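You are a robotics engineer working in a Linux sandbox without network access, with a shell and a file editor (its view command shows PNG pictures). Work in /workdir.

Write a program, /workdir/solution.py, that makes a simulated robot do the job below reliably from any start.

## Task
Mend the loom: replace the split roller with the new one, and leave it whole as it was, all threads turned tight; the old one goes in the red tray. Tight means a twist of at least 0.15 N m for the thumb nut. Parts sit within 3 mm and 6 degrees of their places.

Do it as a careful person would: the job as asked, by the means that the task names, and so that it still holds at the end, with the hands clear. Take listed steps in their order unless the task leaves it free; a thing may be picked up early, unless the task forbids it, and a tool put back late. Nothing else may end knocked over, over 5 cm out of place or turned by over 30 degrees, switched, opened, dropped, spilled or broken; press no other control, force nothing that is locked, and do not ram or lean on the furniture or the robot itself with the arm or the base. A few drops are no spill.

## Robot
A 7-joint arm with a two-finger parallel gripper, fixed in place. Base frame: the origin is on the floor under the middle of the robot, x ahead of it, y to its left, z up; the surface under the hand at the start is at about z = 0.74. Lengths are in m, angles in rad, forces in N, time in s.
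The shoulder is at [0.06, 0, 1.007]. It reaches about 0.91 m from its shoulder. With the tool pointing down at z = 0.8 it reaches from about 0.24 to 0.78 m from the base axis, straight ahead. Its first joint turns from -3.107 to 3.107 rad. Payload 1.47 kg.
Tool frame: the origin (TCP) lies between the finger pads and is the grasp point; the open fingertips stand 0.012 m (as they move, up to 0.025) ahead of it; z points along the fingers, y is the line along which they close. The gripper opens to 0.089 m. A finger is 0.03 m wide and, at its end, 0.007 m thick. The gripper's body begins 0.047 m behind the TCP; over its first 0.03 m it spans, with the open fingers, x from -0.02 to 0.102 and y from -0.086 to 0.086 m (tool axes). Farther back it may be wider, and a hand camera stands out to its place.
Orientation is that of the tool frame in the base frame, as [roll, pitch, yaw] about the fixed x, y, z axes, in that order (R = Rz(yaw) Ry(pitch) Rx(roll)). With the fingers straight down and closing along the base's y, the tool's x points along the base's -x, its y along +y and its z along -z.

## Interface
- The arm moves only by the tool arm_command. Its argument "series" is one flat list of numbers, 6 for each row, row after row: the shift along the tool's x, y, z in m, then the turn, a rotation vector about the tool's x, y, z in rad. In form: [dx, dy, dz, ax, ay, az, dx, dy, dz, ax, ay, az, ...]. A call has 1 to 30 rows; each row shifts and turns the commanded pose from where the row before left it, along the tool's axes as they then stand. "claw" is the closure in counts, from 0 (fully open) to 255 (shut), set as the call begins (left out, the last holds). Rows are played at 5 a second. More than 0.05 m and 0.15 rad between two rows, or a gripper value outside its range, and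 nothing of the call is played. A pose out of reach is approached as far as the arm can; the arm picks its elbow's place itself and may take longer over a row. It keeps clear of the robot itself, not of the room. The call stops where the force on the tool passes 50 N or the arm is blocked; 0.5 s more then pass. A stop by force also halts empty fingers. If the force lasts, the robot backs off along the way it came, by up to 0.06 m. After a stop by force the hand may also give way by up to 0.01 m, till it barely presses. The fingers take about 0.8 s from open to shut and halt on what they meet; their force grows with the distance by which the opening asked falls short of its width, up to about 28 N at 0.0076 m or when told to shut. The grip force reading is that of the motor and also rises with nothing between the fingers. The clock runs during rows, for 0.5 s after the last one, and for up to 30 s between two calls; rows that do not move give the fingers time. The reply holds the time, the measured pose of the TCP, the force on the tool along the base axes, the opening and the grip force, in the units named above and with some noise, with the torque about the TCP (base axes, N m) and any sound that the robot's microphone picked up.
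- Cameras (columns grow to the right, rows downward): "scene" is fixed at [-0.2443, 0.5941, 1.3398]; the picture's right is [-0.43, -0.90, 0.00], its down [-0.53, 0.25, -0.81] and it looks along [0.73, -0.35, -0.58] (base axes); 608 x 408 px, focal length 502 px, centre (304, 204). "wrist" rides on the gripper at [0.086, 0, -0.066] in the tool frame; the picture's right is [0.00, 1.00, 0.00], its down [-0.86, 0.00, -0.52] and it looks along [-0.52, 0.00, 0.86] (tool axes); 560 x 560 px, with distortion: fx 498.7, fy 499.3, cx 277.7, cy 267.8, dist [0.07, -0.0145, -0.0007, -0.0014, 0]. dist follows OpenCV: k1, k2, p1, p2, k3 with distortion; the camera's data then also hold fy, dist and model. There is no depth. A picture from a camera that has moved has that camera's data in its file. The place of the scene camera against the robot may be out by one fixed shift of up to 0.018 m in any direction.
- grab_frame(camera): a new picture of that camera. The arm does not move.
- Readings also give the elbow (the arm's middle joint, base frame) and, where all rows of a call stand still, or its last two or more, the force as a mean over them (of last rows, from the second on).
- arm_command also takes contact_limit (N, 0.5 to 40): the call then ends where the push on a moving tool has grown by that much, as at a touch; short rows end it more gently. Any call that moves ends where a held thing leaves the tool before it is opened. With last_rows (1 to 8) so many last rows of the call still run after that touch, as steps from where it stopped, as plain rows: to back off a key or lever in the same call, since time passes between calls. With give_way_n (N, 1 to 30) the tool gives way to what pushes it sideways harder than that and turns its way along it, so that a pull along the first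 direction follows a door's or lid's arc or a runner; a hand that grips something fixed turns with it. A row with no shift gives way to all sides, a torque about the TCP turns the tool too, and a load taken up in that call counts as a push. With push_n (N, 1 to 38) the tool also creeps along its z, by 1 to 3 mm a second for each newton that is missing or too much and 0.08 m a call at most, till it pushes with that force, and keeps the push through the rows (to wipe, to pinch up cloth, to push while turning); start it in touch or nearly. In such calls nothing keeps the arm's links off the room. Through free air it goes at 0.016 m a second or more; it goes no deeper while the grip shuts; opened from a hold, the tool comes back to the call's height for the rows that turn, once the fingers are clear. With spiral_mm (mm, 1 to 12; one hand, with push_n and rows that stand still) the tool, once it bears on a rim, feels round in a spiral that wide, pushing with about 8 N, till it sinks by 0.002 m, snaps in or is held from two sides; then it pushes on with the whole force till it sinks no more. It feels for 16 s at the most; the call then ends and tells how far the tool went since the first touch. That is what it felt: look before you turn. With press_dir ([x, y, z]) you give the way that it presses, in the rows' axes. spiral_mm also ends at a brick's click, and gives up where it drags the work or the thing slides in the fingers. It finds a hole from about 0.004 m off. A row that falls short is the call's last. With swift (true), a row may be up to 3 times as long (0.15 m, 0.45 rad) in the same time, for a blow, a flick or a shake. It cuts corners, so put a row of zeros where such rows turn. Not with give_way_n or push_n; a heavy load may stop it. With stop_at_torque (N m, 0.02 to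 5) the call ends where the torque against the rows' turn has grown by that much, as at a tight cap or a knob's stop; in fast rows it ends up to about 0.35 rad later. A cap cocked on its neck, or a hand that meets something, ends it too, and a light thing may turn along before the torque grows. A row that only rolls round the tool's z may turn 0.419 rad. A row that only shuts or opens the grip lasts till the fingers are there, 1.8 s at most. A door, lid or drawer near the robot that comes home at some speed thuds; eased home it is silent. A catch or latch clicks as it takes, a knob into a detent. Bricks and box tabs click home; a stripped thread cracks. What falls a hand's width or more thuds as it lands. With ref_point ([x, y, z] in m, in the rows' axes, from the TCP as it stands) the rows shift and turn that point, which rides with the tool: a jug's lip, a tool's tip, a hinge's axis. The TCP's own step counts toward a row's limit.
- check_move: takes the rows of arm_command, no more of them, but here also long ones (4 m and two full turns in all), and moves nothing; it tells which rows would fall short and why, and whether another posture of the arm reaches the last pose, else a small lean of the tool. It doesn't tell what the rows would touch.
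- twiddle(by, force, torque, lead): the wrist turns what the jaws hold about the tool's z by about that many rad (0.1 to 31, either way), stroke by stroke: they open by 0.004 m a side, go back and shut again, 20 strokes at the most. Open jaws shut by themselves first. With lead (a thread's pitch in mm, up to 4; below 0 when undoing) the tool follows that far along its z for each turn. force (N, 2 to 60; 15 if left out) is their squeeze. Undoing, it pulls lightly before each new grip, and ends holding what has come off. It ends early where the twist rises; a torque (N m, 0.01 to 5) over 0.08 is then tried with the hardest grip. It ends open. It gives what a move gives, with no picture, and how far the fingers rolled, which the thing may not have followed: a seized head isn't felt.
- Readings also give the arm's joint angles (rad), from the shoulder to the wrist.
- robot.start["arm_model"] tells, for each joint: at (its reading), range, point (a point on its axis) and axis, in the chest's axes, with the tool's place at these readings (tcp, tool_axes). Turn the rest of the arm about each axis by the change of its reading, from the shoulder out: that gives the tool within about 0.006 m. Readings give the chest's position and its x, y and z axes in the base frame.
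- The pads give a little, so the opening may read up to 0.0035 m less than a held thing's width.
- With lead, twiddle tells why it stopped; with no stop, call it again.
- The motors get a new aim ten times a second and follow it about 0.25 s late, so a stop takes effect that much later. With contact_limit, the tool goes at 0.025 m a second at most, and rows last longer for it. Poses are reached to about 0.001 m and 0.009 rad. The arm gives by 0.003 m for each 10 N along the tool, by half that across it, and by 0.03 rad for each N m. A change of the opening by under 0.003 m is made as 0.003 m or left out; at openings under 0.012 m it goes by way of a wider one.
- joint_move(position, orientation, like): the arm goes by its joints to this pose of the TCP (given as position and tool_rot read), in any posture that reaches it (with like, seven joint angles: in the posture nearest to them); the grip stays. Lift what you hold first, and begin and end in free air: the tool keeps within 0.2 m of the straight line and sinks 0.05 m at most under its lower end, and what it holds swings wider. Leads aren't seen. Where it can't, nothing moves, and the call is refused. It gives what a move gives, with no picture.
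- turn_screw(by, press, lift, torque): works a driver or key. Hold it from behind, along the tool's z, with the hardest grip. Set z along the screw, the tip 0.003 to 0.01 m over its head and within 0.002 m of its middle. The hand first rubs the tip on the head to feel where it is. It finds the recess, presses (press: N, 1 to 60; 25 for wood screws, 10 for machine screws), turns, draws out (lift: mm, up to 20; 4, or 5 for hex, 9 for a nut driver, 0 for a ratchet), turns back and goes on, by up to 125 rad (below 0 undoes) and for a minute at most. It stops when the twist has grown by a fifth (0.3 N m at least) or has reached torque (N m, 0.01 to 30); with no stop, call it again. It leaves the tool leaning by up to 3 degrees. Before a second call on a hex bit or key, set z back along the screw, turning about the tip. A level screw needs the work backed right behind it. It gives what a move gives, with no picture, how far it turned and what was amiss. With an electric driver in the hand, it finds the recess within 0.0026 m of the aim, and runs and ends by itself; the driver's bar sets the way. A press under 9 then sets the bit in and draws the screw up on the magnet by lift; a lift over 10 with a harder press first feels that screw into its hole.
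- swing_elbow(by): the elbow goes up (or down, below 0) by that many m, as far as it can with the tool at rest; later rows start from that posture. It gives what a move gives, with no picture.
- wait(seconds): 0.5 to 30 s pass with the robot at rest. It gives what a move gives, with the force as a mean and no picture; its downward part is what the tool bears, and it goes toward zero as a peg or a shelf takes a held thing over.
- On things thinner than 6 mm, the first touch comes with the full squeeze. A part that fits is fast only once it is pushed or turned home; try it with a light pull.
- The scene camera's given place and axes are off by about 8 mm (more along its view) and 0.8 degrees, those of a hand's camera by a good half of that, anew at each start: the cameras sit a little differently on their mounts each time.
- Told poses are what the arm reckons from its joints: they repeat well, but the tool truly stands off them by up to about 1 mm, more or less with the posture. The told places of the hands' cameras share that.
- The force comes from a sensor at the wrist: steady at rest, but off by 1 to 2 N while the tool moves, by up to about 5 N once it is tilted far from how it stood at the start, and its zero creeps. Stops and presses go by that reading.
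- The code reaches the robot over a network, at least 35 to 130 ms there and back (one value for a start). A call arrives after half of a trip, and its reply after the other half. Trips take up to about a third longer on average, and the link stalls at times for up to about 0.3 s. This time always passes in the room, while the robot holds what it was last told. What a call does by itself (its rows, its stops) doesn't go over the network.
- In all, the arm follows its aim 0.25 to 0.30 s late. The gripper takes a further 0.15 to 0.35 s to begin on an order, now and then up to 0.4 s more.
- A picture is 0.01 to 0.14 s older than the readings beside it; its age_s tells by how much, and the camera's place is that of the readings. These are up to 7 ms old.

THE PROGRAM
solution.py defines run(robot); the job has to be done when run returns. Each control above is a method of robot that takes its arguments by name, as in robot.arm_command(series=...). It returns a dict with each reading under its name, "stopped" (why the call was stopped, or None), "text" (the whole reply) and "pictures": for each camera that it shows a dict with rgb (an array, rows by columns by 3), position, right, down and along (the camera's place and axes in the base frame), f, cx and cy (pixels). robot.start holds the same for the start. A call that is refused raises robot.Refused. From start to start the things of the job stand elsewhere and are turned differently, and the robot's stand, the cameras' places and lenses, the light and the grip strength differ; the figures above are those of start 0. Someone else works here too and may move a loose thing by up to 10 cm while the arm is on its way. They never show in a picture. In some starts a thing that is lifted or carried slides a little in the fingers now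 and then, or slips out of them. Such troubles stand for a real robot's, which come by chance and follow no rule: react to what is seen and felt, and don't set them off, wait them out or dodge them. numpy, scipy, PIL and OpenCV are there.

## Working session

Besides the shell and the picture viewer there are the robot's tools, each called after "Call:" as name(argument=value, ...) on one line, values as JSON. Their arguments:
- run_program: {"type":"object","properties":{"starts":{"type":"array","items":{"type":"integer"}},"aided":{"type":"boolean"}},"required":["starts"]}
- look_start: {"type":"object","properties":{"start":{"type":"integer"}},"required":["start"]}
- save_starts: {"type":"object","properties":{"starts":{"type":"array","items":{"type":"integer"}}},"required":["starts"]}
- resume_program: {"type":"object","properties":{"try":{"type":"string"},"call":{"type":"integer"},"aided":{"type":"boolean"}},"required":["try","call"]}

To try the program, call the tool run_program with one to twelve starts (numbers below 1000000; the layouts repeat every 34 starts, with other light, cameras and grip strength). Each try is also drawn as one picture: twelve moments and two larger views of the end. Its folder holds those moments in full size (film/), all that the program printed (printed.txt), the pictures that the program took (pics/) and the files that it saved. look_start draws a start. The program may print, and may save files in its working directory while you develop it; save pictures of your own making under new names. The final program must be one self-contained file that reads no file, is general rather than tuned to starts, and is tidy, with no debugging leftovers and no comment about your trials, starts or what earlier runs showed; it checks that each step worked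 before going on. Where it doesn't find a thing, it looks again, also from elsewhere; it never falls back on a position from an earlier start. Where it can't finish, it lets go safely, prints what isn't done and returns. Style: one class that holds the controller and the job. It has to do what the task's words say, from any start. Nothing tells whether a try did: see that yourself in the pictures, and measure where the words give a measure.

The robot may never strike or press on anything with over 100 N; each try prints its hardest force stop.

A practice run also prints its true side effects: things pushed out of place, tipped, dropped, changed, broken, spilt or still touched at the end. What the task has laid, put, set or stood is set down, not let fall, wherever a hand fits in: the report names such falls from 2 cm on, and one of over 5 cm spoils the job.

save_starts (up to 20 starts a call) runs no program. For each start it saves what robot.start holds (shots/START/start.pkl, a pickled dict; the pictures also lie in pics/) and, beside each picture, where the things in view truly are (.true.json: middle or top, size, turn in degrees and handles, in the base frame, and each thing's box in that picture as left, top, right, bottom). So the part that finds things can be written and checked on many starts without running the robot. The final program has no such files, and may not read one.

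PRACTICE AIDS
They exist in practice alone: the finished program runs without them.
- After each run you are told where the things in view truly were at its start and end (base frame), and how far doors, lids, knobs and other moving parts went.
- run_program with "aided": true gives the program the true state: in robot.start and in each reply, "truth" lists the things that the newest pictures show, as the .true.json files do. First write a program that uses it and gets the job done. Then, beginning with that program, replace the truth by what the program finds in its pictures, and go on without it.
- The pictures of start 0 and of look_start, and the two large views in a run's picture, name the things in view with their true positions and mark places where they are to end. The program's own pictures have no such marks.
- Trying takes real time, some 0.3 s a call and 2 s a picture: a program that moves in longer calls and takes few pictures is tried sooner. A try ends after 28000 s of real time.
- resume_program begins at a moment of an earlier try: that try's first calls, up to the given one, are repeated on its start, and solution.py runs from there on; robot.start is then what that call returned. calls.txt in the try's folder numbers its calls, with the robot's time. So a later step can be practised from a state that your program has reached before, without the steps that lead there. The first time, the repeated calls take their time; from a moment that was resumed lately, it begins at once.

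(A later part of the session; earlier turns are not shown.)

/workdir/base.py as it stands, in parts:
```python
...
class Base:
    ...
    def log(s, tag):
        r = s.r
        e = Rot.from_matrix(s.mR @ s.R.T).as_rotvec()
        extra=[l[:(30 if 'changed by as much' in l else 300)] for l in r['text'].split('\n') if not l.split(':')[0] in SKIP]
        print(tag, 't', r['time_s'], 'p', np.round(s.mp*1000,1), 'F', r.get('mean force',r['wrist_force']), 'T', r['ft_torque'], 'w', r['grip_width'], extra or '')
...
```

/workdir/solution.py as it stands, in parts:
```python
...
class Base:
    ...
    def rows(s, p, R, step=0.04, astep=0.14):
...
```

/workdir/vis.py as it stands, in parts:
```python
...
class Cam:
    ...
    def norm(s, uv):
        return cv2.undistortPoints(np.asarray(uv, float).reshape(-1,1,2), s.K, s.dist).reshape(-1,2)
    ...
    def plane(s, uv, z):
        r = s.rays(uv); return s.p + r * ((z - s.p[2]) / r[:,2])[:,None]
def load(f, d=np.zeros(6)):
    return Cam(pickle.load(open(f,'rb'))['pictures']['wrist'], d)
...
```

```bash
cd /workdir; cut -c1-200 $(ls -d runs/* | tail -1)/printed.txt | head -34; tail -1 $(ls -d runs/* | tail -1)/calls.txt
```

```text
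626.9 0.0348
claw t 628.3 p [476.5 272.2 858.1] F [0.33, -0.18, 0.65] T [-0.07, 0.06, -0.01] w 0.026 
0 tool 132.3 nut 135.0 bar -45.0 [0.514, 0.31, 0.823] [0.07, 0.03, 0.03, 0.02, 0.02] 0.026 0.026 []
1 tool 129.4 nut 132.0 bar -45.0 [0.514, 0.31, 0.823] [0.06, 0.03, 0.03, 0.02, 0.02] 0.026 0.026 []
2 tool 126.5 nut 129.0 bar -45.0 [0.514, 0.31, 0.823] [0.09, 0.02, 0.03, 0.02, 0.02] 0.026 0.026 []
3 tool 123.6 nut 126.0 bar -45.0 [0.514, 0.31, 0.823] [0.08, 0.02, 0.02, 0.01, 0.01] 0.026 0.026 []
4 tool 120.7 nut 125.0 bar -45.0 [0.514, 0.31, 0.823] [0.12, 0.06, 0.04, 0.04, 0.01] 0.026 0.026 []
5 tool 118.1 nut 125.0 bar -45.0 [0.514, 0.31, 0.823] [0.06, 0.0, 0.05, -0.01, 0.0] 0.0256 0.0256 []
6 tool 115.1 nut 125.0 bar -45.0 [0.514, 0.31, 0.823] [0.07, 0.04, 0.03, -0.02, -0.03] 0.0256 0.0256 []
7 tool 112.4 nut 125.0 bar -45.0 [0.514, 0.31, 0.823] [0.02, 0.01, 0.01, -0.04, -0.05] 0.0252 0.0252 []
8 tool 109.4 nut 125.0 bar -45.0 [0.514, 0.31, 0.823] [0.0, -0.03, -0.02, -0.04, -0.03] 0.0248 0.0248 []
9 tool 106.5 nut 126.0 bar -45.0 [0.514, 0.31, 0.823] [-0.07, -0.08, -0.08, -0.08, -0.08] 0.0244 0.0244 []
10 tool 103.7 nut 125.0 bar -45.0 [0.514, 0.31, 0.823] [0.11, 0.05, 0.02, 0.03, 0.03] 0.024 0.024 []
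11 tool 100.7 nut 123.0 bar -45.0 [0.514, 0.31, 0.823] [0.19, 0.02, 0.07, 0.02, -0.02] 0.024 0.024 []
12 tool 97.9 nut 121.0 bar -45.0 [0.514, 0.31, 0.823] [0.18, 0.08, 0.08, 0.07, 0.08] 0.024 0.024 []
13 tool 95.2 nut 118.0 bar -45.0 [0.514, 0.31, 0.823] [0.24, 0.09, 0.09, 0.12, 0.1] 0.024 0.024 []
14 tool 92.2 nut 116.0 bar -45.0 [0.514, 0.31, 0.823] [0.31, 0.06, 0.07, 0.07, 0.08] 0.024 0.024 []
15 tool 89.6 nut 113.0 bar -45.0 [0.514, 0.31, 0.823] [0.31, 0.18, 0.09, 0.1, 0.14] 0.024 0.024 []
16 tool 86.7 nut 111.0 bar -45.0 [0.514, 0.31, 0.823] [0.34, 0.24, 0.05, 0.06, 0.07] 0.0244 0.0244 []
17 tool 83.7 nut 108.0 bar -45.0 [0.514, 0.31, 0.823] [0.43, 0.3, 0.15, 0.06, 0.08] 0.0244 0.0244 []
18 tool 81.0 nut 107.0 bar -45.0 [0.514, 0.31, 0.823] [0.45, 0.21, 0.13, 0.09, 0.19] 0.0244 0.0244 []
19 tool 78.0 nut 106.0 bar -45.0 [0.514, 0.31, 0.823] [0.36, 0.16, 0.15, 0.18, 0.19] 0.0248 0.0248 []
20 tool 75.2 nut 106.0 bar -46.0 [0.513, 0.31, 0.823] [0.29, 0.2, 0.15, 0.19, 0.04] 0.0252 0.0252 []
21 tool 72.4 nut 105.0 bar -46.0 [0.513, 0.31, 0.823] [0.32, 0.21, 0.11, 0.05, 0.14] 0.0252 0.0252 []
claw t 742.1 p [475.9 272.6 857.8] F [0.58, 0.15, 0.87] T [-0.01, 0.08, -0.01] w 0.0404 
move t 743.0 p [475.8 271.9 907.7] F [0.9, 0.0, 0.7] T [0.0, 0.14, -0.01] w 0.0404 
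move t 744.6 p [343.4 403.6 909.3] F [0.6, 0.0, 0.7] T [0.01, 0.08, 0.0] w 0.0404 
move t 745.6 p [343.1 404.6 857.9] F [0.3, 0.3, 1.0] T [-0.06, 0.05, 0.0] w 0.0404 
   exact 4 [-0.24 -0.28 -0.3 ] [ 0.99 -1.83 -3.4 ]
claw t 749.9 p [342.8 404.9 858.2] F [0.03, 0.21, 0.81] T [0.02, 0.07, 0.02] w 0.026 
0 tool 42.7 nut -48.0 bar -46.0 [0.383, 0.444, 0.823] [0.05, 0.02, 0.02, 0.02, 0.02] 0.026 0.026 []
1 tool 40.7 nut -50.0 bar -46.0 [0.383, 0.444, 0.823] [0.05, 0.03, 0.03, 0.03, 0.02] 0.026 0.026 []
2 tool 38.2 nut -52.0 bar -46.0 [0.383, 0.444, 0.823] [0.1, 0.03, 0.04, 0.03, 0.02] 0.026 0.026 []
3 tool 35.9 nut -54.0 bar -46.0 [0.383, 0.444, 0.823] [0.0, 0.01, -0.01, 0.0, 0.0] 0.026 0.026 []
726 892.6 s grab_frame
```

```bash
cd /workdir; cat > sc.py <<'E'
from vis import *
import pickle
def green(rgb):
    x = cv2.GaussianBlur(rgb.astype(np.float32),(0,0),1.2)+8
    l = np.log(x)
    return l[...,1]-l[...,0], l[...,1]-l[...,2]
ims=[]
for s in range(34):
    d=pickle.load(open(f'shots/{s}/start.pkl','rb'))
    c=Cam(d['pictures']['scene'])
    gr,gb=green(c.rgb)
    m=((gr>0.12)&(gb>0.03)).astype(np.uint8)
    m=cv2.morphologyEx(m,cv2.MORPH_OPEN,np.ones((3,3),np.uint8))
    n,lab,st,_=cv2.connectedComponentsWithStats(m)
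    big=[i for i in range(1,n) if st[i,4]>0.08*st[1:,4].max()]
    m=np.isin(lab,big)
    P=c.plane(np.argwhere(m)[:,::-1],0.752)
    (cx,cy),(w,h),a=cv2.minAreaRect(P[:,:2].astype(np.float32))
    if w<h: w,h,a=h,w,a+90
    T=json.load(open(f'shots/{s}/pics/000_scene.true.json'))['things']+json.load(open(f'shots/{s}/pics/000_wrist.true.json'))['things']
    N=np.unique([t['centre'] for t in T if t['name']=='thumb nut'],axis=0).mean(0)
    tc=N[:2]+np.array([-0.0106,-0.0389])
    print(s,np.round([(cx-tc[0])*1000,(cy-tc[1])*1000,w*1000,h*1000,(a+90)%180-90]),np.round(np.percentile(gr[m],[5,50]),2),np.round(np.percentile(gb[m],[5,50]),2), np.round(np.percentile(gr[~m],[50,95]),2))
E
python3 sc.py
```

```text
0 [-208.  178.  207.   80.   45.] [0.12 0.14] [0.16 0.17] [-0.13  0.07]
1 [-47.  53. 543. 268. -45.] [0.12 0.13] [0.18 0.2 ] [-0.23 -0.05]
2 [-28. -29. 643. 269. -44.] [0.13 0.16] [0.23 0.25] [-0.2 -0. ]
3 [ -8. -11. 657. 280. -45.] [0.2  0.34] [0.1  0.13] [0.03 0.13]
4 [  85. -102.  379.  271.  -46.] [0.12 0.14] [0.19 0.21] [-0.19 -0.  ]
5 [-26.  23. 657. 279. -45.] [0.16 0.2 ] [0.2  0.22] [-0.16  0.  ]
6 [ -8.  24. 660. 278. -45.] [0.15 0.18] [0.16 0.19] [-0.18 -0.04]
7 [ 11.   6. 661. 281. -45.] [0.16 0.2 ] [0.18 0.2 ] [-0.17 -0.04]
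8 [ 15.  -3. 669. 284. -45.] [0.21 0.28] [0.1  0.13] [-0.08  0.03]
9 [-23.  20. 623. 272. -45.] [0.15 0.18] [0.19 0.23] [-0.13 -0.01]
10 [ -8.   2. 656. 274. -45.] [0.12 0.14] [0.23 0.26] [-0.21 -0.01]
11 [  4.   4. 652. 277. -45.] [0.16 0.2 ] [0.17 0.2 ] [-0.14 -0.  ]
12 [-141.   93.  428.  204.  -81.] [0.12 0.13] [0.24 0.25] [-0.16  0.08]
13 [ -0.  -6. 663. 279. -45.] [0.13 0.17] [0.17 0.21] [-0.17 -0.01]
14 [ -3.  12. 655. 277. -45.] [0.14 0.18] [0.22 0.24] [-0.17 -0.  ]
15 [  5.  -3. 650. 274. -45.] [0.13 0.15] [0.25 0.27] [-0.2  -0.02]
16 [  2.  -7. 659. 280. -45.] [0.17 0.22] [0.11 0.13] [-0.11  0.  ]
17 [ -2.   9. 657. 278. -45.] [0.15 0.2 ] [0.12 0.15] [-0.14  0.  ]
18 [  6. -22. 658. 279. -45.] [0.16 0.19] [0.19 0.21] [-0.18 -0.02]
19 [ -4.   5. 655. 278. -45.] [0.15 0.19] [0.18 0.2 ] [-0.17 -0.04]
20 [-48.  34. 553. 270. -45.] [0.15 0.18] [0.21 0.22] [-0.09 -0.01]
21 [-12.  -2. 646. 282. -46.] [0.12 0.13] [0.18 0.2 ] [-0.24  0.1 ]
22 [  9.  19. 656. 275. -45.] [0.13 0.14] [0.16 0.18] [-0.21 -0.06]
23 [-174.   31.  403.  189.  -64.] [0.12 0.13] [0.2  0.22] [-0.22  0.11]
24 [  4.  23. 646. 275. -45.] [0.17 0.22] [0.13 0.16] [-0.08  0.03]
25 [-10.  -1. 664. 280. -46.] [0.15 0.19] [0.18 0.22] [-0.17 -0.05]
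26 [  5. -12. 663. 281. -46.] [0.17 0.21] [0.12 0.17] [-0.15 -0.01]
27 [-18.  -5. 647. 271. -45.] [0.13 0.16] [0.2  0.23] [-0.1  -0.01]
28 [ -4.   9. 651. 276. -45.] [0.16 0.21] [0.16 0.18] [-0.14 -0.  ]
29 [-23. -14. 661. 279. -45.] [0.15 0.19] [0.21 0.23] [-0.16 -0.02]
30 [-25.  -7. 662. 277. -45.] [0.12 0.14] [0.21 0.22] [-0.2  -0.04]
31 [ -5.   8. 651. 274. -45.] [0.13 0.16] [0.24 0.26] [-0.2  -0.03]
32 [  8.   2. 663. 282. -45.] [0.13 0.17] [0.2  0.22] [-0.12 -0.02]
33 [-54.  77. 420. 279. -45.] [0.12 0.15] [0.15 0.17] [-0.12 -0.04]
```

```bash
cd /workdir; python3 - <<'E'
s=open('sc.py').read()
s=s.replace("m=((gr>0.12)&(gb>0.03)).astype(np.uint8)","G=0.65*gr+0.35*gb; lo,hi=np.percentile(G,[50,97]); m=(G>(lo+hi)/2).astype(np.uint8)")
s=s[:s.index("    print(s,")]+"    print(s,np.round([(cx-tc[0])*1000,(cy-tc[1])*1000,w*1000,h*1000,(a+90)%180-90]).astype(int).tolist(),np.round([lo,hi],2), end='; ' if s%2==0 else '\\n')\n"
open('sc.py','w').write(s)
E
python3 sc.py
```

```text
0 [25, -5, 672, 286, -45] [-0.03  0.13]; 1 [-11, 19, 661, 285, -44] [-0.06  0.15]
2 [-136, 36, 896, 338, -44] [-0.01  0.19]; 3 [-8, -11, 656, 278, -45] [0.06 0.26]
4 [-10, -4, 663, 286, -46] [-0.04  0.15]; 5 [-26, 24, 660, 283, -45] [0.01 0.21]
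6 [-8, 25, 665, 284, -45] [-0.02  0.19]; 7 [11, 6, 665, 285, -45] [-0.   0.2]
8 [14, -3, 669, 285, -45] [0.02 0.23]; 9 [-15, 12, 656, 279, -45] [0.   0.19]
10 [-7, 2, 666, 285, -45] [-0.02  0.17]; 11 [4, 3, 657, 281, -45] [-0.    0.21]
12 [-35, 24, 562, 282, -44] [-0.02  0.17]; 13 [-1, -4, 671, 290, -45] [-0.01  0.19]
14 [-3, 12, 662, 285, -46] [0.01 0.2 ]; 15 [5, -3, 656, 280, -45] [0.  0.2]
16 [2, -6, 662, 282, -45] [0.  0.2]; 17 [-4, 10, 664, 285, -45] [-0.01  0.18]
18 [6, -22, 663, 284, -45] [-0.01  0.2 ]; 19 [-5, 6, 660, 283, -45] [-0.01  0.19]
20 [-17, 3, 645, 276, -45] [0.   0.19]; 21 [-17, 3, 688, 293, -46] [-0.05  0.15]
22 [9, 20, 665, 284, -45] [-0.04  0.16]; 23 [0, -17, 653, 282, -45] [-0.05  0.16]
24 [4, 23, 651, 279, -45] [0.01 0.2 ]; 25 [-10, -1, 669, 286, -46] [-0.   0.2]
26 [5, -12, 668, 285, -46] [-0.01  0.2 ]; 27 [-19, -6, 657, 280, -44] [-0.    0.18]
28 [-4, 9, 655, 280, -45] [0.  0.2]; 29 [-24, -14, 668, 286, -45] [0.01 0.21]
30 [-25, -8, 675, 287, -45] [-0.03  0.17]; 31 [-4, 9, 659, 283, -45] [-0.01  0.19]
32 [7, 3, 671, 289, -45] [-0.    0.19]; 33 [33, -3, 670, 290, -44] [-0.03  0.15]
```

```bash
cd /workdir; mkdir -p src; cat > src/motion.py <<'E'
import cv2
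import numpy as np
from types import SimpleNamespace
from scipy.spatial.transform import Rotation

X, Y, Z = np.eye(3)
STILL = [0.0] * 6
OPEN = 0.0889

def frame(place=(0, 0, 0), axes=np.eye(3)):
    pose = np.eye(4)
    pose[:3, :3], pose[:3, 3] = axes, place
    return pose

def turn(vector):
    return Rotation.from_rotvec(vector).as_matrix()

def turn_of(axes):
    return Rotation.from_matrix(axes).as_rotvec()

def apply(pose, points):
    return np.asarray(points, float) @ pose[:3, :3].T + pose[:3, 3]

def wrap(angle):
    return (angle + np.pi) % (2 * np.pi) - np.pi

def heading(vector):
    return np.arctan2(vector[1], vector[0])

def downward(yaw):
    return turn(yaw * Z) @ np.diag([1.0, -1.0, -1.0])

class M:
    def __init__(self, robot):
        self.robot = robot
        self.reading = robot.start
        self.aim = self.tool()
        arm = robot.start["arm_model"]
        joints = np.array(arm["point"])
        axis = np.array(arm["tool_axes"])[:, 2] * 0 + np.array(arm["axis"][6])
        hand = np.array(arm["tcp"]) - joints[5]
        self.shoulder = joints[1] + robot.start["chest position"]
        self.arm_length = np.linalg.norm(joints[3] - joints[1]) + np.linalg.norm(joints[5] - joints[3])
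        self.hand_length = abs(hand @ axis)
        self.hand_offset = np.linalg.norm(np.cross(hand, axis))
        w = robot.start["pictures"]["wrist"]
        self.mount = np.linalg.inv(self.tool()) @ frame(w["position"], np.array([w["right"], w["down"], w["along"]]).T)

    def tool(self):
        return frame(self.reading["position"], Rotation.from_euler("xyz", self.reading["tool_rot"]).as_matrix())

    def spare_reach(self, pose):
        wrist = pose[:3, 3] - self.hand_length * pose[:3, 2] - self.shoulder
        along = wrist @ pose[:3, 2]
        across = np.linalg.norm(wrist - along * pose[:3, 2])
        return self.arm_length - np.hypot(along, across - self.hand_offset)

    def play(self, rows, **options):
        for first in range(0, len(rows), 30):
            batch = np.array(rows[first:first + 30], float)
            self.reading = self.robot.arm_command(series=batch.ravel().tolist(), **options)
            for row in batch:
                self.aim = self.aim @ frame(row[:3], turn(row[3:]))
            tool = self.tool()
            shift, twist = tool[:3, 3] - self.aim[:3, 3], turn_of(tool[:3, :3] @ self.aim[:3, :3].T)
            if self.reading["stopped"] or np.linalg.norm(shift) > 0.005 or np.linalg.norm(twist) > 0.04:
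                self.aim = tool
                return False
            self.aim = frame(self.aim[:3, 3] + shift / 2, turn(twist / 2) @ self.aim[:3, :3])
        return True

    def split(self, pose):
        lean = np.cross(-Z, pose[:3, 2])
        lean *= np.arccos(np.clip(-pose[2, 2], -1, 1)) / max(np.linalg.norm(lean), 1e-9)
        outward = heading(pose[:3, 3] - self.shoulder)
        yaw = outward + wrap(heading(turn(-lean) @ pose[:3, 0]) - outward)
        return np.r_[pose[:3, 3], lean, yaw]

    def rows_to(self, goal, step=0.03):
        a, b = self.split(self.aim), self.split(goal)
        count = int(max(np.linalg.norm(b[:3] - a[:3]) / step, (np.linalg.norm(b[3:6] - a[3:6]) + abs(b[6] - a[6])) / 0.14)) + 1
        poses = [frame(s[:3], turn(s[3:6]) @ downward(s[6])) for s in np.linspace(a, b, count + 1)]
        steps = [np.linalg.inv(p) @ q for p, q in zip(poses, poses[1:])]
        return [np.r_[s[:3, 3], turn_of(s[:3, :3])] for s in steps]

    def move(self, goal, step=0.03, **options):
        return self.play(self.rows_to(goal, step), **options)

    def view_pose(self, target, distance, yaw, tilt):
        sideways = np.cross(target - self.shoulder, Z)
        for lean in np.arange(0, 0.9, 0.04):
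            axes = turn(lean * sideways / np.linalg.norm(sideways)) @ downward(yaw) @ turn(tilt * Y)
            pose = frame(target - axes @ apply(self.mount, distance * Z), axes)
            if self.spare_reach(pose) > 0.02:
                break
        return pose
E
cat > ex9.py <<'E'
import pickle
def run(robot):
    m = M(robot)
    pic = robot.start['pictures']['scene']
    rgb = cv2.GaussianBlur(pic['rgb'].astype(np.float32),(0,0),1.2)
    G = np.log(rgb+8) @ [-0.65,1,-0.35]; G[rgb.max(2)>235]=0
    mask=(G>np.mean(np.percentile(G,[50,97]))).astype(np.uint8)
    mask=cv2.morphologyEx(mask,cv2.MORPH_OPEN,np.ones((3,3),np.uint8))
    n,lab,st,_=cv2.connectedComponentsWithStats(mask)
    px=np.argwhere(np.isin(lab,[i for i in range(1,n) if st[i,4]>0.08*st[1:,4].max()]))
    rays=pic['along']+np.outer((px[:,1]-pic['cx'])/pic['f'],pic['right'])+np.outer((px[:,0]-pic['cy'])/pic['f'],pic['down'])
    P=pic['position']+rays*((0.752-pic['position'][2])/rays[:,2:])
    (cx,cy),(w,h),a=cv2.minAreaRect(P[:,:2].astype(np.float32))
    a=np.radians(a if w>h else a+90); c=np.array([cx,cy,0.752])
    if np.cos(a+np.pi/2-heading(c))<0: a+=np.pi
    B=frame(c,turn(a*Z)); print(c,w,h,np.degrees(a))
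    out={'truth':robot.start['truth'],'board':B}
    def look(name,target,d,yaw,tilt):
        g=m.view_pose(target,d,yaw,tilt); ok=m.play(m.rows_to(g)+[STILL],claw=0)
        r=robot.grab_frame(camera='wrist'); out[name]=r
        if not ok: print(name,m.reading['text'][-300:])
    m.move(frame(np.r_[m.aim[:2,3],1.07],m.aim[:3,:3]))
    for k,u in enumerate((0.22,0,-0.24)): look('s%d'%k,apply(B,[u,0.04,0]),0.42,a+np.pi/2,0.545)
    T=robot.start['truth']
    N=np.mean([t['centre'] for t in T if t['name']=='thumb nut'],0)
    rl=min([t for t in T if t['name']=='roller'],key=lambda t:t['centre'][2])
    rc=np.array(rl['centre']); o=heading(rc-m.shoulder); ry=np.radians(rl['yaw'])
    if np.cos(ry-o)<0: ry+=np.pi
    look('r0',rc,0.26,o,0.545)
    look('r1',rc,0.24,ry,0.1)
    m.move(frame(m.aim[:3,3]*[1,1,0]+[0,0,0.98],m.aim[:3,:3]))
    E=N+0.094*B[:3,0]-0.02*Z
    look('c0',E,0.22,a+np.pi,0); look('c1',E,0.22,a+np.pi/2,0.545); look('c2',E,0.22,a+np.pi/2,0.1); look('c3',E,0.22,a,0)
    pickle.dump(out,open('survey.pkl','wb'))
    print(m.reading['joint angles'])
E
cat src/motion.py ex9.py > solution.py
```

```text
(no output)
```

Call:
run_program(starts=[25,18,29,30,8,11], aided=true)

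```text
start 25: the program ran to its end; ended at 12 s after 20 calls; force stops 0; side effects: none; picture: runs/012_start25/film.png
truly, at the start (base frame, m): roller middle [0.364, 0.463, 0.793], turned 45.0 degrees; spring bar middle [0.383, 0.445, 0.823], turned -45.0 degrees; roller middle [0.552, 0.557, 0.754], turned -43.0 degrees; spring bar middle [0.515, 0.312, 0.823], turned -45.0 degrees; thumb nut middle [0.344, 0.406, 0.834], turned -45.0 degrees; thumb nut middle [0.421, 0.484, 0.834], turned -45.0 degrees; thumb nut middle [0.477, 0.273, 0.834], turned -45.0 degrees; thumb nut middle [0.554, 0.351, 0.834], turned -45.0 degrees; split roller middle [0.534, 0.293, 0.793], turned 45.0 degrees; scrap tray top [0.643, 0.177, 0.756], turned -45.0 degrees; red tray middle [0.643, 0.177, 0.763], turned -45.0 degrees
truly, at the end (base frame, m): roller middle [0.364, 0.463, 0.793], turned 45.0 degrees; spring bar middle [0.383, 0.445, 0.823], turned -45.0 degrees; roller middle [0.552, 0.557, 0.754], turned -43.0 degrees; spring bar middle [0.515, 0.312, 0.823], turned -45.0 degrees; thumb nut middle [0.344, 0.406, 0.834], turned -45.0 degrees; thumb nut middle [0.421, 0.484, 0.834], turned -45.0 degrees; thumb nut middle [0.477, 0.273, 0.834], turned -45.0 degrees; thumb nut middle [0.554, 0.351, 0.834], turned -45.0 degrees; split roller middle [0.534, 0.293, 0.793], turned 45.0 degrees; scrap tray top [0.643, 0.177, 0.756], turned -45.0 degrees; red tray middle [0.643, 0.177, 0.763], turned -45.0 degrees; green project board middle [0.438, 0.339, 0.748], turned -45.0 degrees; loom frame middle [0.449, 0.378, 0.793], turned -45.0 degrees
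0, 0.0, 1.0]]
s1 .9721]
out of reach, approached as far as the arm can: row 1 (row 1: joint 7 at its end (1 is at the shoulder); short by 0.013 m and 0.122 rad)
joints allow a turn about the tool's z of: [5.76, 0.0]
chest position: [0.0, 0.0002, 1.0069]
chest axes: [[1.0, 0.0, 0.0], [0.0, 1.0, 0.0], [0.0, 0.0, 1.0]]
s2 .9721]
out of reach, approached as far as the arm can: row 1 (row 1: joint 7 at its end (1 is at the shoulder); short by 0.022 m and 0.122 rad)
joints allow a turn about the tool's z of: [5.76, 0.0]
chest position: [0.0, 0.0002, 1.0069]
chest axes: [[1.0, 0.0, 0.0], [0.0, 1.0, 0.0], [0.0, 0.0, 1.0]]
r0 .9721]
out of reach, approached as far as the arm can: row 1 (row 1: joint 7 at its end (1 is at the shoulder); short by 0.021 m and 0.122 rad)
joints allow a turn about the tool's z of: [5.76, 0.0]
chest position: [0.0, 0.0002, 1.0069]
chest axes: [[1.0, 0.0, 0.0], [0.0, 1.0, 0.0], [0.0, 0.0, 1.0]]
r1 0.9721]
out of reach, approached as far as the arm can: row 1 (row 1: joint 7 at its end (1 is at the shoulder); short by 0.016 m and 0.14 rad)
joints allow a turn about the tool's z of: [5.76, 0.0]
chest position: [0.0, 0.0002, 1.0069]
chest axes: [[1.0, 0.0, 0.0], [0.0, 1.0, 0.0], [0.0, 0.0, 1.0]]
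c0  0.954]
out of reach, approached as far as the arm can: row 1 (row 1: joint 7 at its end (1 is at the shoulder); short by 0.009 m and 0.14 rad)
joints allow a turn about the tool's z of: [5.76, 0.0]
chest position: [0.0, 0.0002, 1.0069]
chest axes: [[1.0, 0.0, 0.0], [0.0, 1.0, 0.0], [0.0, 0.0, 1.0]]
c1 0.954]
out of reach, approached as far as the arm can: row 1 (row 1: joint 7 at its end (1 is at the shoulder); short by 0.011 m and 0.122 rad)
joints allow a turn about the tool's z of: [5.76, 0.0]
chest position: [0.0, 0.0002, 1.0069]
chest axes: [[1.0, 0.0, 0.0], [0.0, 1.0, 0.0], [0.0, 0.0, 1.0]]
c2  0.954]
out of reach, approached as far as the arm can: row 1 (row 1: joint 7 at its end (1 is at the shoulder); short by 0.014 m and 0.14 rad)
joints allow a turn about the tool's z of: [5.76, 0.0]
chest position: [0.0, 0.0002, 1.0069]
chest axes: [[1.0, 0.0, 0.0], [0.0, 1.0, 0.0], [0.0, 0.0, 1.0]]
c3 9521]
out of reach, approached as far as the arm can: row 1 (row 1: joint 7 at its end (1 is at the shoulder); short by 0.026 m and 0.122 rad)
joints allow a turn about the tool's z of: [4.189, 0.0]
chest position: [0.0, 0.0002, 1.0069]
chest axes: [[1.0, 0.0, 0.0], [0.0, 1.0, 0.0], [0.0, 0.0, 1.0]]
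[2.655, -1.927, -0.321, 1.998, -1.597, 2.702, -3.058]

start 18: the program ran to its end; ended at 30 s after 20 calls; force stops 0; side effects: none; picture: runs/012_start18/film.png
truly, at the start (base frame, m): roller middle [0.364, 0.605, 0.793], turned 45.0 degrees; spring bar middle [0.383, 0.586, 0.823], turned -45.0 degrees; roller middle [0.302, 0.759, 0.766], turned 114.0 degrees; spring bar middle [0.515, 0.453, 0.823], turned -45.0 degrees; thumb nut middle [0.344, 0.547, 0.834], turned -45.0 degrees; thumb nut middle [0.421, 0.625, 0.834], turned -45.0 degrees; thumb nut middle [0.477, 0.414, 0.834], turned -45.0 degrees; thumb nut middle [0.554, 0.492, 0.834], turned -45.0 degrees; split roller middle [0.534, 0.435, 0.793], turned 45.0 degrees; scrap tray top [0.643, 0.318, 0.756], turned -45.0 degrees
truly, at the end (base frame, m): roller middle [0.364, 0.605, 0.793], turned 45.0 degrees; spring bar middle [0.383, 0.586, 0.823], turned -45.0 degrees; roller middle [0.302, 0.759, 0.766], turned 114.0 degrees; spring bar middle [0.515, 0.453, 0.823], turned -45.0 degrees; thumb nut middle [0.344, 0.547, 0.834], turned -45.0 degrees; thumb nut middle [0.421, 0.625, 0.834], turned -45.0 degrees; thumb nut middle [0.477, 0.414, 0.834], turned -45.0 degrees; thumb nut middle [0.554, 0.492, 0.834], turned -45.0 degrees; split roller middle [0.534, 0.435, 0.793], turned 45.0 degrees; loom frame middle [0.449, 0.52, 0.793], turned -45.0 degrees; green project board middle [0.438, 0.481, 0.748], turned -45.0 degrees; red tray middle [0.643, 0.318, 0.763], turned -45.0 degrees; leaflet middle [0.695, 0.683, 0.873], turned -42.0 degrees
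[0.44393143 0.4588244  0.752     ] 0.2836577892303467 0.6628333330154419 314.54103088378906
[0.894, 0.642, -0.23, 1.244, 0.14, 1.267, 1.461]

start 29: the program ran to its end; ended at 30 s after 20 calls; force stops 0; side effects: none; picture: runs/012_start29/film.png
truly, at the start (base frame, m): roller middle [0.505, 0.463, 0.793], turned 45.0 degrees; spring bar middle [0.524, 0.445, 0.823], turned -45.0 degrees; roller middle [0.345, 0.577, 0.766], turned 61.0 degrees; spring bar middle [0.657, 0.312, 0.823], turned -45.0 degrees; thumb nut middle [0.485, 0.406, 0.834], turned -45.0 degrees; thumb nut middle [0.563, 0.484, 0.834], turned -45.0 degrees; thumb nut middle [0.618, 0.273, 0.834], turned -45.0 degrees; thumb nut middle [0.696, 0.351, 0.834], turned -45.0 degrees; split roller middle [0.675, 0.294, 0.793], turned 45.0 degrees; scrap tray top [0.785, 0.177, 0.756], turned -45.0 degrees
truly, at the end (base frame, m): roller middle [0.505, 0.463, 0.793], turned 45.0 degrees; spring bar middle [0.524, 0.445, 0.823], turned -45.0 degrees; roller middle [0.345, 0.577, 0.766], turned 61.0 degrees; spring bar middle [0.657, 0.312, 0.823], turned -45.0 degrees; thumb nut middle [0.485, 0.406, 0.834], turned -45.0 degrees; thumb nut middle [0.563, 0.484, 0.834], turned -45.0 degrees; thumb nut middle [0.618, 0.273, 0.834], turned -45.0 degrees; thumb nut middle [0.696, 0.351, 0.834], turned -45.0 degrees; split roller middle [0.675, 0.294, 0.793], turned 45.0 degrees; scrap tray top [0.785, 0.177, 0.756], turned -45.0 degrees; loom frame middle [0.59, 0.378, 0.793], turned -45.0 degrees; green project board middle [0.58, 0.339, 0.748], turned -45.0 degrees; red tray middle [0.785, 0.177, 0.763], turned -45.0 degrees; leaflet middle [0.837, 0.509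, 0.873], turned -41.0 degrees
[0.5562216  0.32616258 0.752     ] 0.28616395592689514 0.6680551767349243 315.3634376525879
[0.717, 0.826, -0.511, 1.011, 0.379, 1.349, 1.061]

start 30: the program ran to its end; ended at 31 s after 20 calls; force stops 0; side effects: none; picture: runs/012_start30/film.png
truly, at the start (base frame, m): roller middle [0.364, 0.605, 0.793], turned 45.0 degrees; spring bar middle [0.383, 0.586, 0.823], turned -45.0 degrees; roller middle [0.288, 0.548, 0.766], turned -45.0 degrees; spring bar middle [0.515, 0.453, 0.823], turned -45.0 degrees; thumb nut middle [0.344, 0.547, 0.834], turned -45.0 degrees; thumb nut middle [0.421, 0.625, 0.834], turned -45.0 degrees; thumb nut middle [0.477, 0.414, 0.834], turned -45.0 degrees; thumb nut middle [0.554, 0.492, 0.834], turned -45.0 degrees; split roller middle [0.534, 0.435, 0.793], turned 45.0 degrees; scrap tray top [0.643, 0.318, 0.756], turned -45.0 degrees; red tray middle [0.643, 0.318, 0.763], turned -45.0 degrees; green project board middle [0.438, 0.481, 0.748], turned -45.0 degrees; loom frame middle [0.449, 0.52, 0.793], turned -45.0 degrees
truly, at the end (base frame, m): roller middle [0.364, 0.605, 0.793], turned 45.0 degrees; spring bar middle [0.383, 0.586, 0.823], turned -45.0 degrees; roller middle [0.288, 0.548, 0.766], turned -45.0 degrees; spring bar middle [0.515, 0.453, 0.823], turned -45.0 degrees; thumb nut middle [0.344, 0.547, 0.834], turned -45.0 degrees; thumb nut middle [0.421, 0.625, 0.834], turned -45.0 degrees; thumb nut middle [0.477, 0.414, 0.834], turned -45.0 degrees; thumb nut middle [0.554, 0.492, 0.834], turned -45.0 degrees; split roller middle [0.534, 0.435, 0.793], turned 45.0 degrees; loom frame middle [0.449, 0.52, 0.793], turned -45.0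 degrees; green project board middle [0.438, 0.481, 0.748], turned -45.0 degrees; red tray middle [0.643, 0.318, 0.763], turned -45.0 degrees; leaflet middle [0.664, 0.712, 0.873], turned -48.0 degrees
[0.41378427 0.47230098 0.752     ] 0.28708910942077637 0.6749006509780884 314.64359283447266
[0.862, 0.646, -0.187, 1.232, 0.117, 1.274, 1.473]

start 8: the program ran to its end; ended at 31 s after 20 calls; force stops 0; side effects: none; picture: runs/012_start8/film.png
truly, at the start (base frame, m): roller middle [0.435, 0.463, 0.793], turned 45.0 degrees; spring bar middle [0.453, 0.445, 0.823], turned -45.0 degrees; roller middle [0.295, 0.626, 0.763], turned 132.0 degrees; spring bar middle [0.586, 0.312, 0.823], turned -45.0 degrees; thumb nut middle [0.414, 0.406, 0.834], turned -45.0 degrees; thumb nut middle [0.492, 0.484, 0.834], turned -45.0 degrees; thumb nut middle [0.547, 0.273, 0.834], turned -45.0 degrees; thumb nut middle [0.625, 0.351, 0.834], turned -45.0 degrees; split roller middle [0.604, 0.294, 0.793], turned 45.0 degrees; scrap tray top [0.714, 0.177, 0.756], turned -45.0 degrees
truly, at the end (base frame, m): roller middle [0.435, 0.463, 0.793], turned 45.0 degrees; spring bar middle [0.453, 0.445, 0.823], turned -45.0 degrees; roller middle [0.295, 0.626, 0.763], turned 132.0 degrees; spring bar middle [0.586, 0.312, 0.823], turned -45.0 degrees; thumb nut middle [0.414, 0.406, 0.834], turned -45.0 degrees; thumb nut middle [0.492, 0.484, 0.834], turned -45.0 degrees; thumb nut middle [0.547, 0.273, 0.834], turned -45.0 degrees; thumb nut middle [0.625, 0.351, 0.834], turned -45.0 degrees; split roller middle [0.604, 0.294, 0.793], turned 45.0 degrees; loom frame middle [0.52, 0.378, 0.793], turned -45.0 degrees; green project board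 middle [0.509, 0.339, 0.748], turned -45.0 degrees; red tray middle [0.714, 0.177, 0.763], turned -45.0 degrees; leaflet middle [0.839, 0.505, 0.873], turned -36.0 degrees
[0.52329552 0.3361873  0.752     ] 0.28519248962402344 0.6692105531692505 314.73181915283203
[0.649, 0.539, -0.213, 1.405, 0.119, 1.204, 1.213]

start 11: the program ran to its end; ended at 29 s after 20 calls; force stops 0; side effects: none; picture: runs/012_start11/film.png
truly, at the start (base frame, m): roller middle [0.4, 0.569, 0.793], turned 45.0 degrees; spring bar middle [0.418, 0.551, 0.823], turned -45.0 degrees; roller middle [0.325, 0.619, 0.766], turned -134.0 degrees; spring bar middle [0.551, 0.418, 0.823], turned -45.0 degrees; thumb nut middle [0.379, 0.512, 0.834], turned -45.0 degrees; thumb nut middle [0.457, 0.59, 0.834], turned -45.0 degrees; thumb nut middle [0.512, 0.379, 0.834], turned -45.0 degrees; thumb nut middle [0.59, 0.457, 0.834], turned -45.0 degrees; split roller middle [0.569, 0.4, 0.793], turned 45.0 degrees; scrap tray top [0.679, 0.283, 0.756], turned -45.0 degrees
truly, at the end (base frame, m): roller middle [0.4, 0.569, 0.793], turned 45.0 degrees; spring bar middle [0.418, 0.551, 0.823], turned -45.0 degrees; roller middle [0.325, 0.619, 0.766], turned -134.0 degrees; spring bar middle [0.551, 0.418, 0.823], turned -45.0 degrees; thumb nut middle [0.379, 0.512, 0.834], turned -45.0 degrees; thumb nut middle [0.457, 0.59, 0.834], turned -45.0 degrees; thumb nut middle [0.512, 0.379, 0.834], turned -45.0 degrees; thumb nut middle [0.59, 0.457, 0.834], turned -45.0 degrees; split roller middle [0.569, 0.4, 0.793], turned 45.0 degrees; scrap tray top [0.679, 0.283, 0.756], turned -45.0 degrees; loom frame middle [0.484, 0.484, 0.793], turned -45.0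 degrees; green project board middle [0.474, 0.445, 0.748], turned -45.0 degrees; red tray middle [0.679, 0.283, 0.763], turned -45.0 degrees; leaflet middle [0.666, 0.637, 0.873], turned -44.0 degrees
[0.47827113 0.44834468 0.752     ] 0.28088465332984924 0.6571289896965027 314.73583221435547
[0.955, 0.707, -0.464, 1.189, 0.304, 1.318, 1.3]
```

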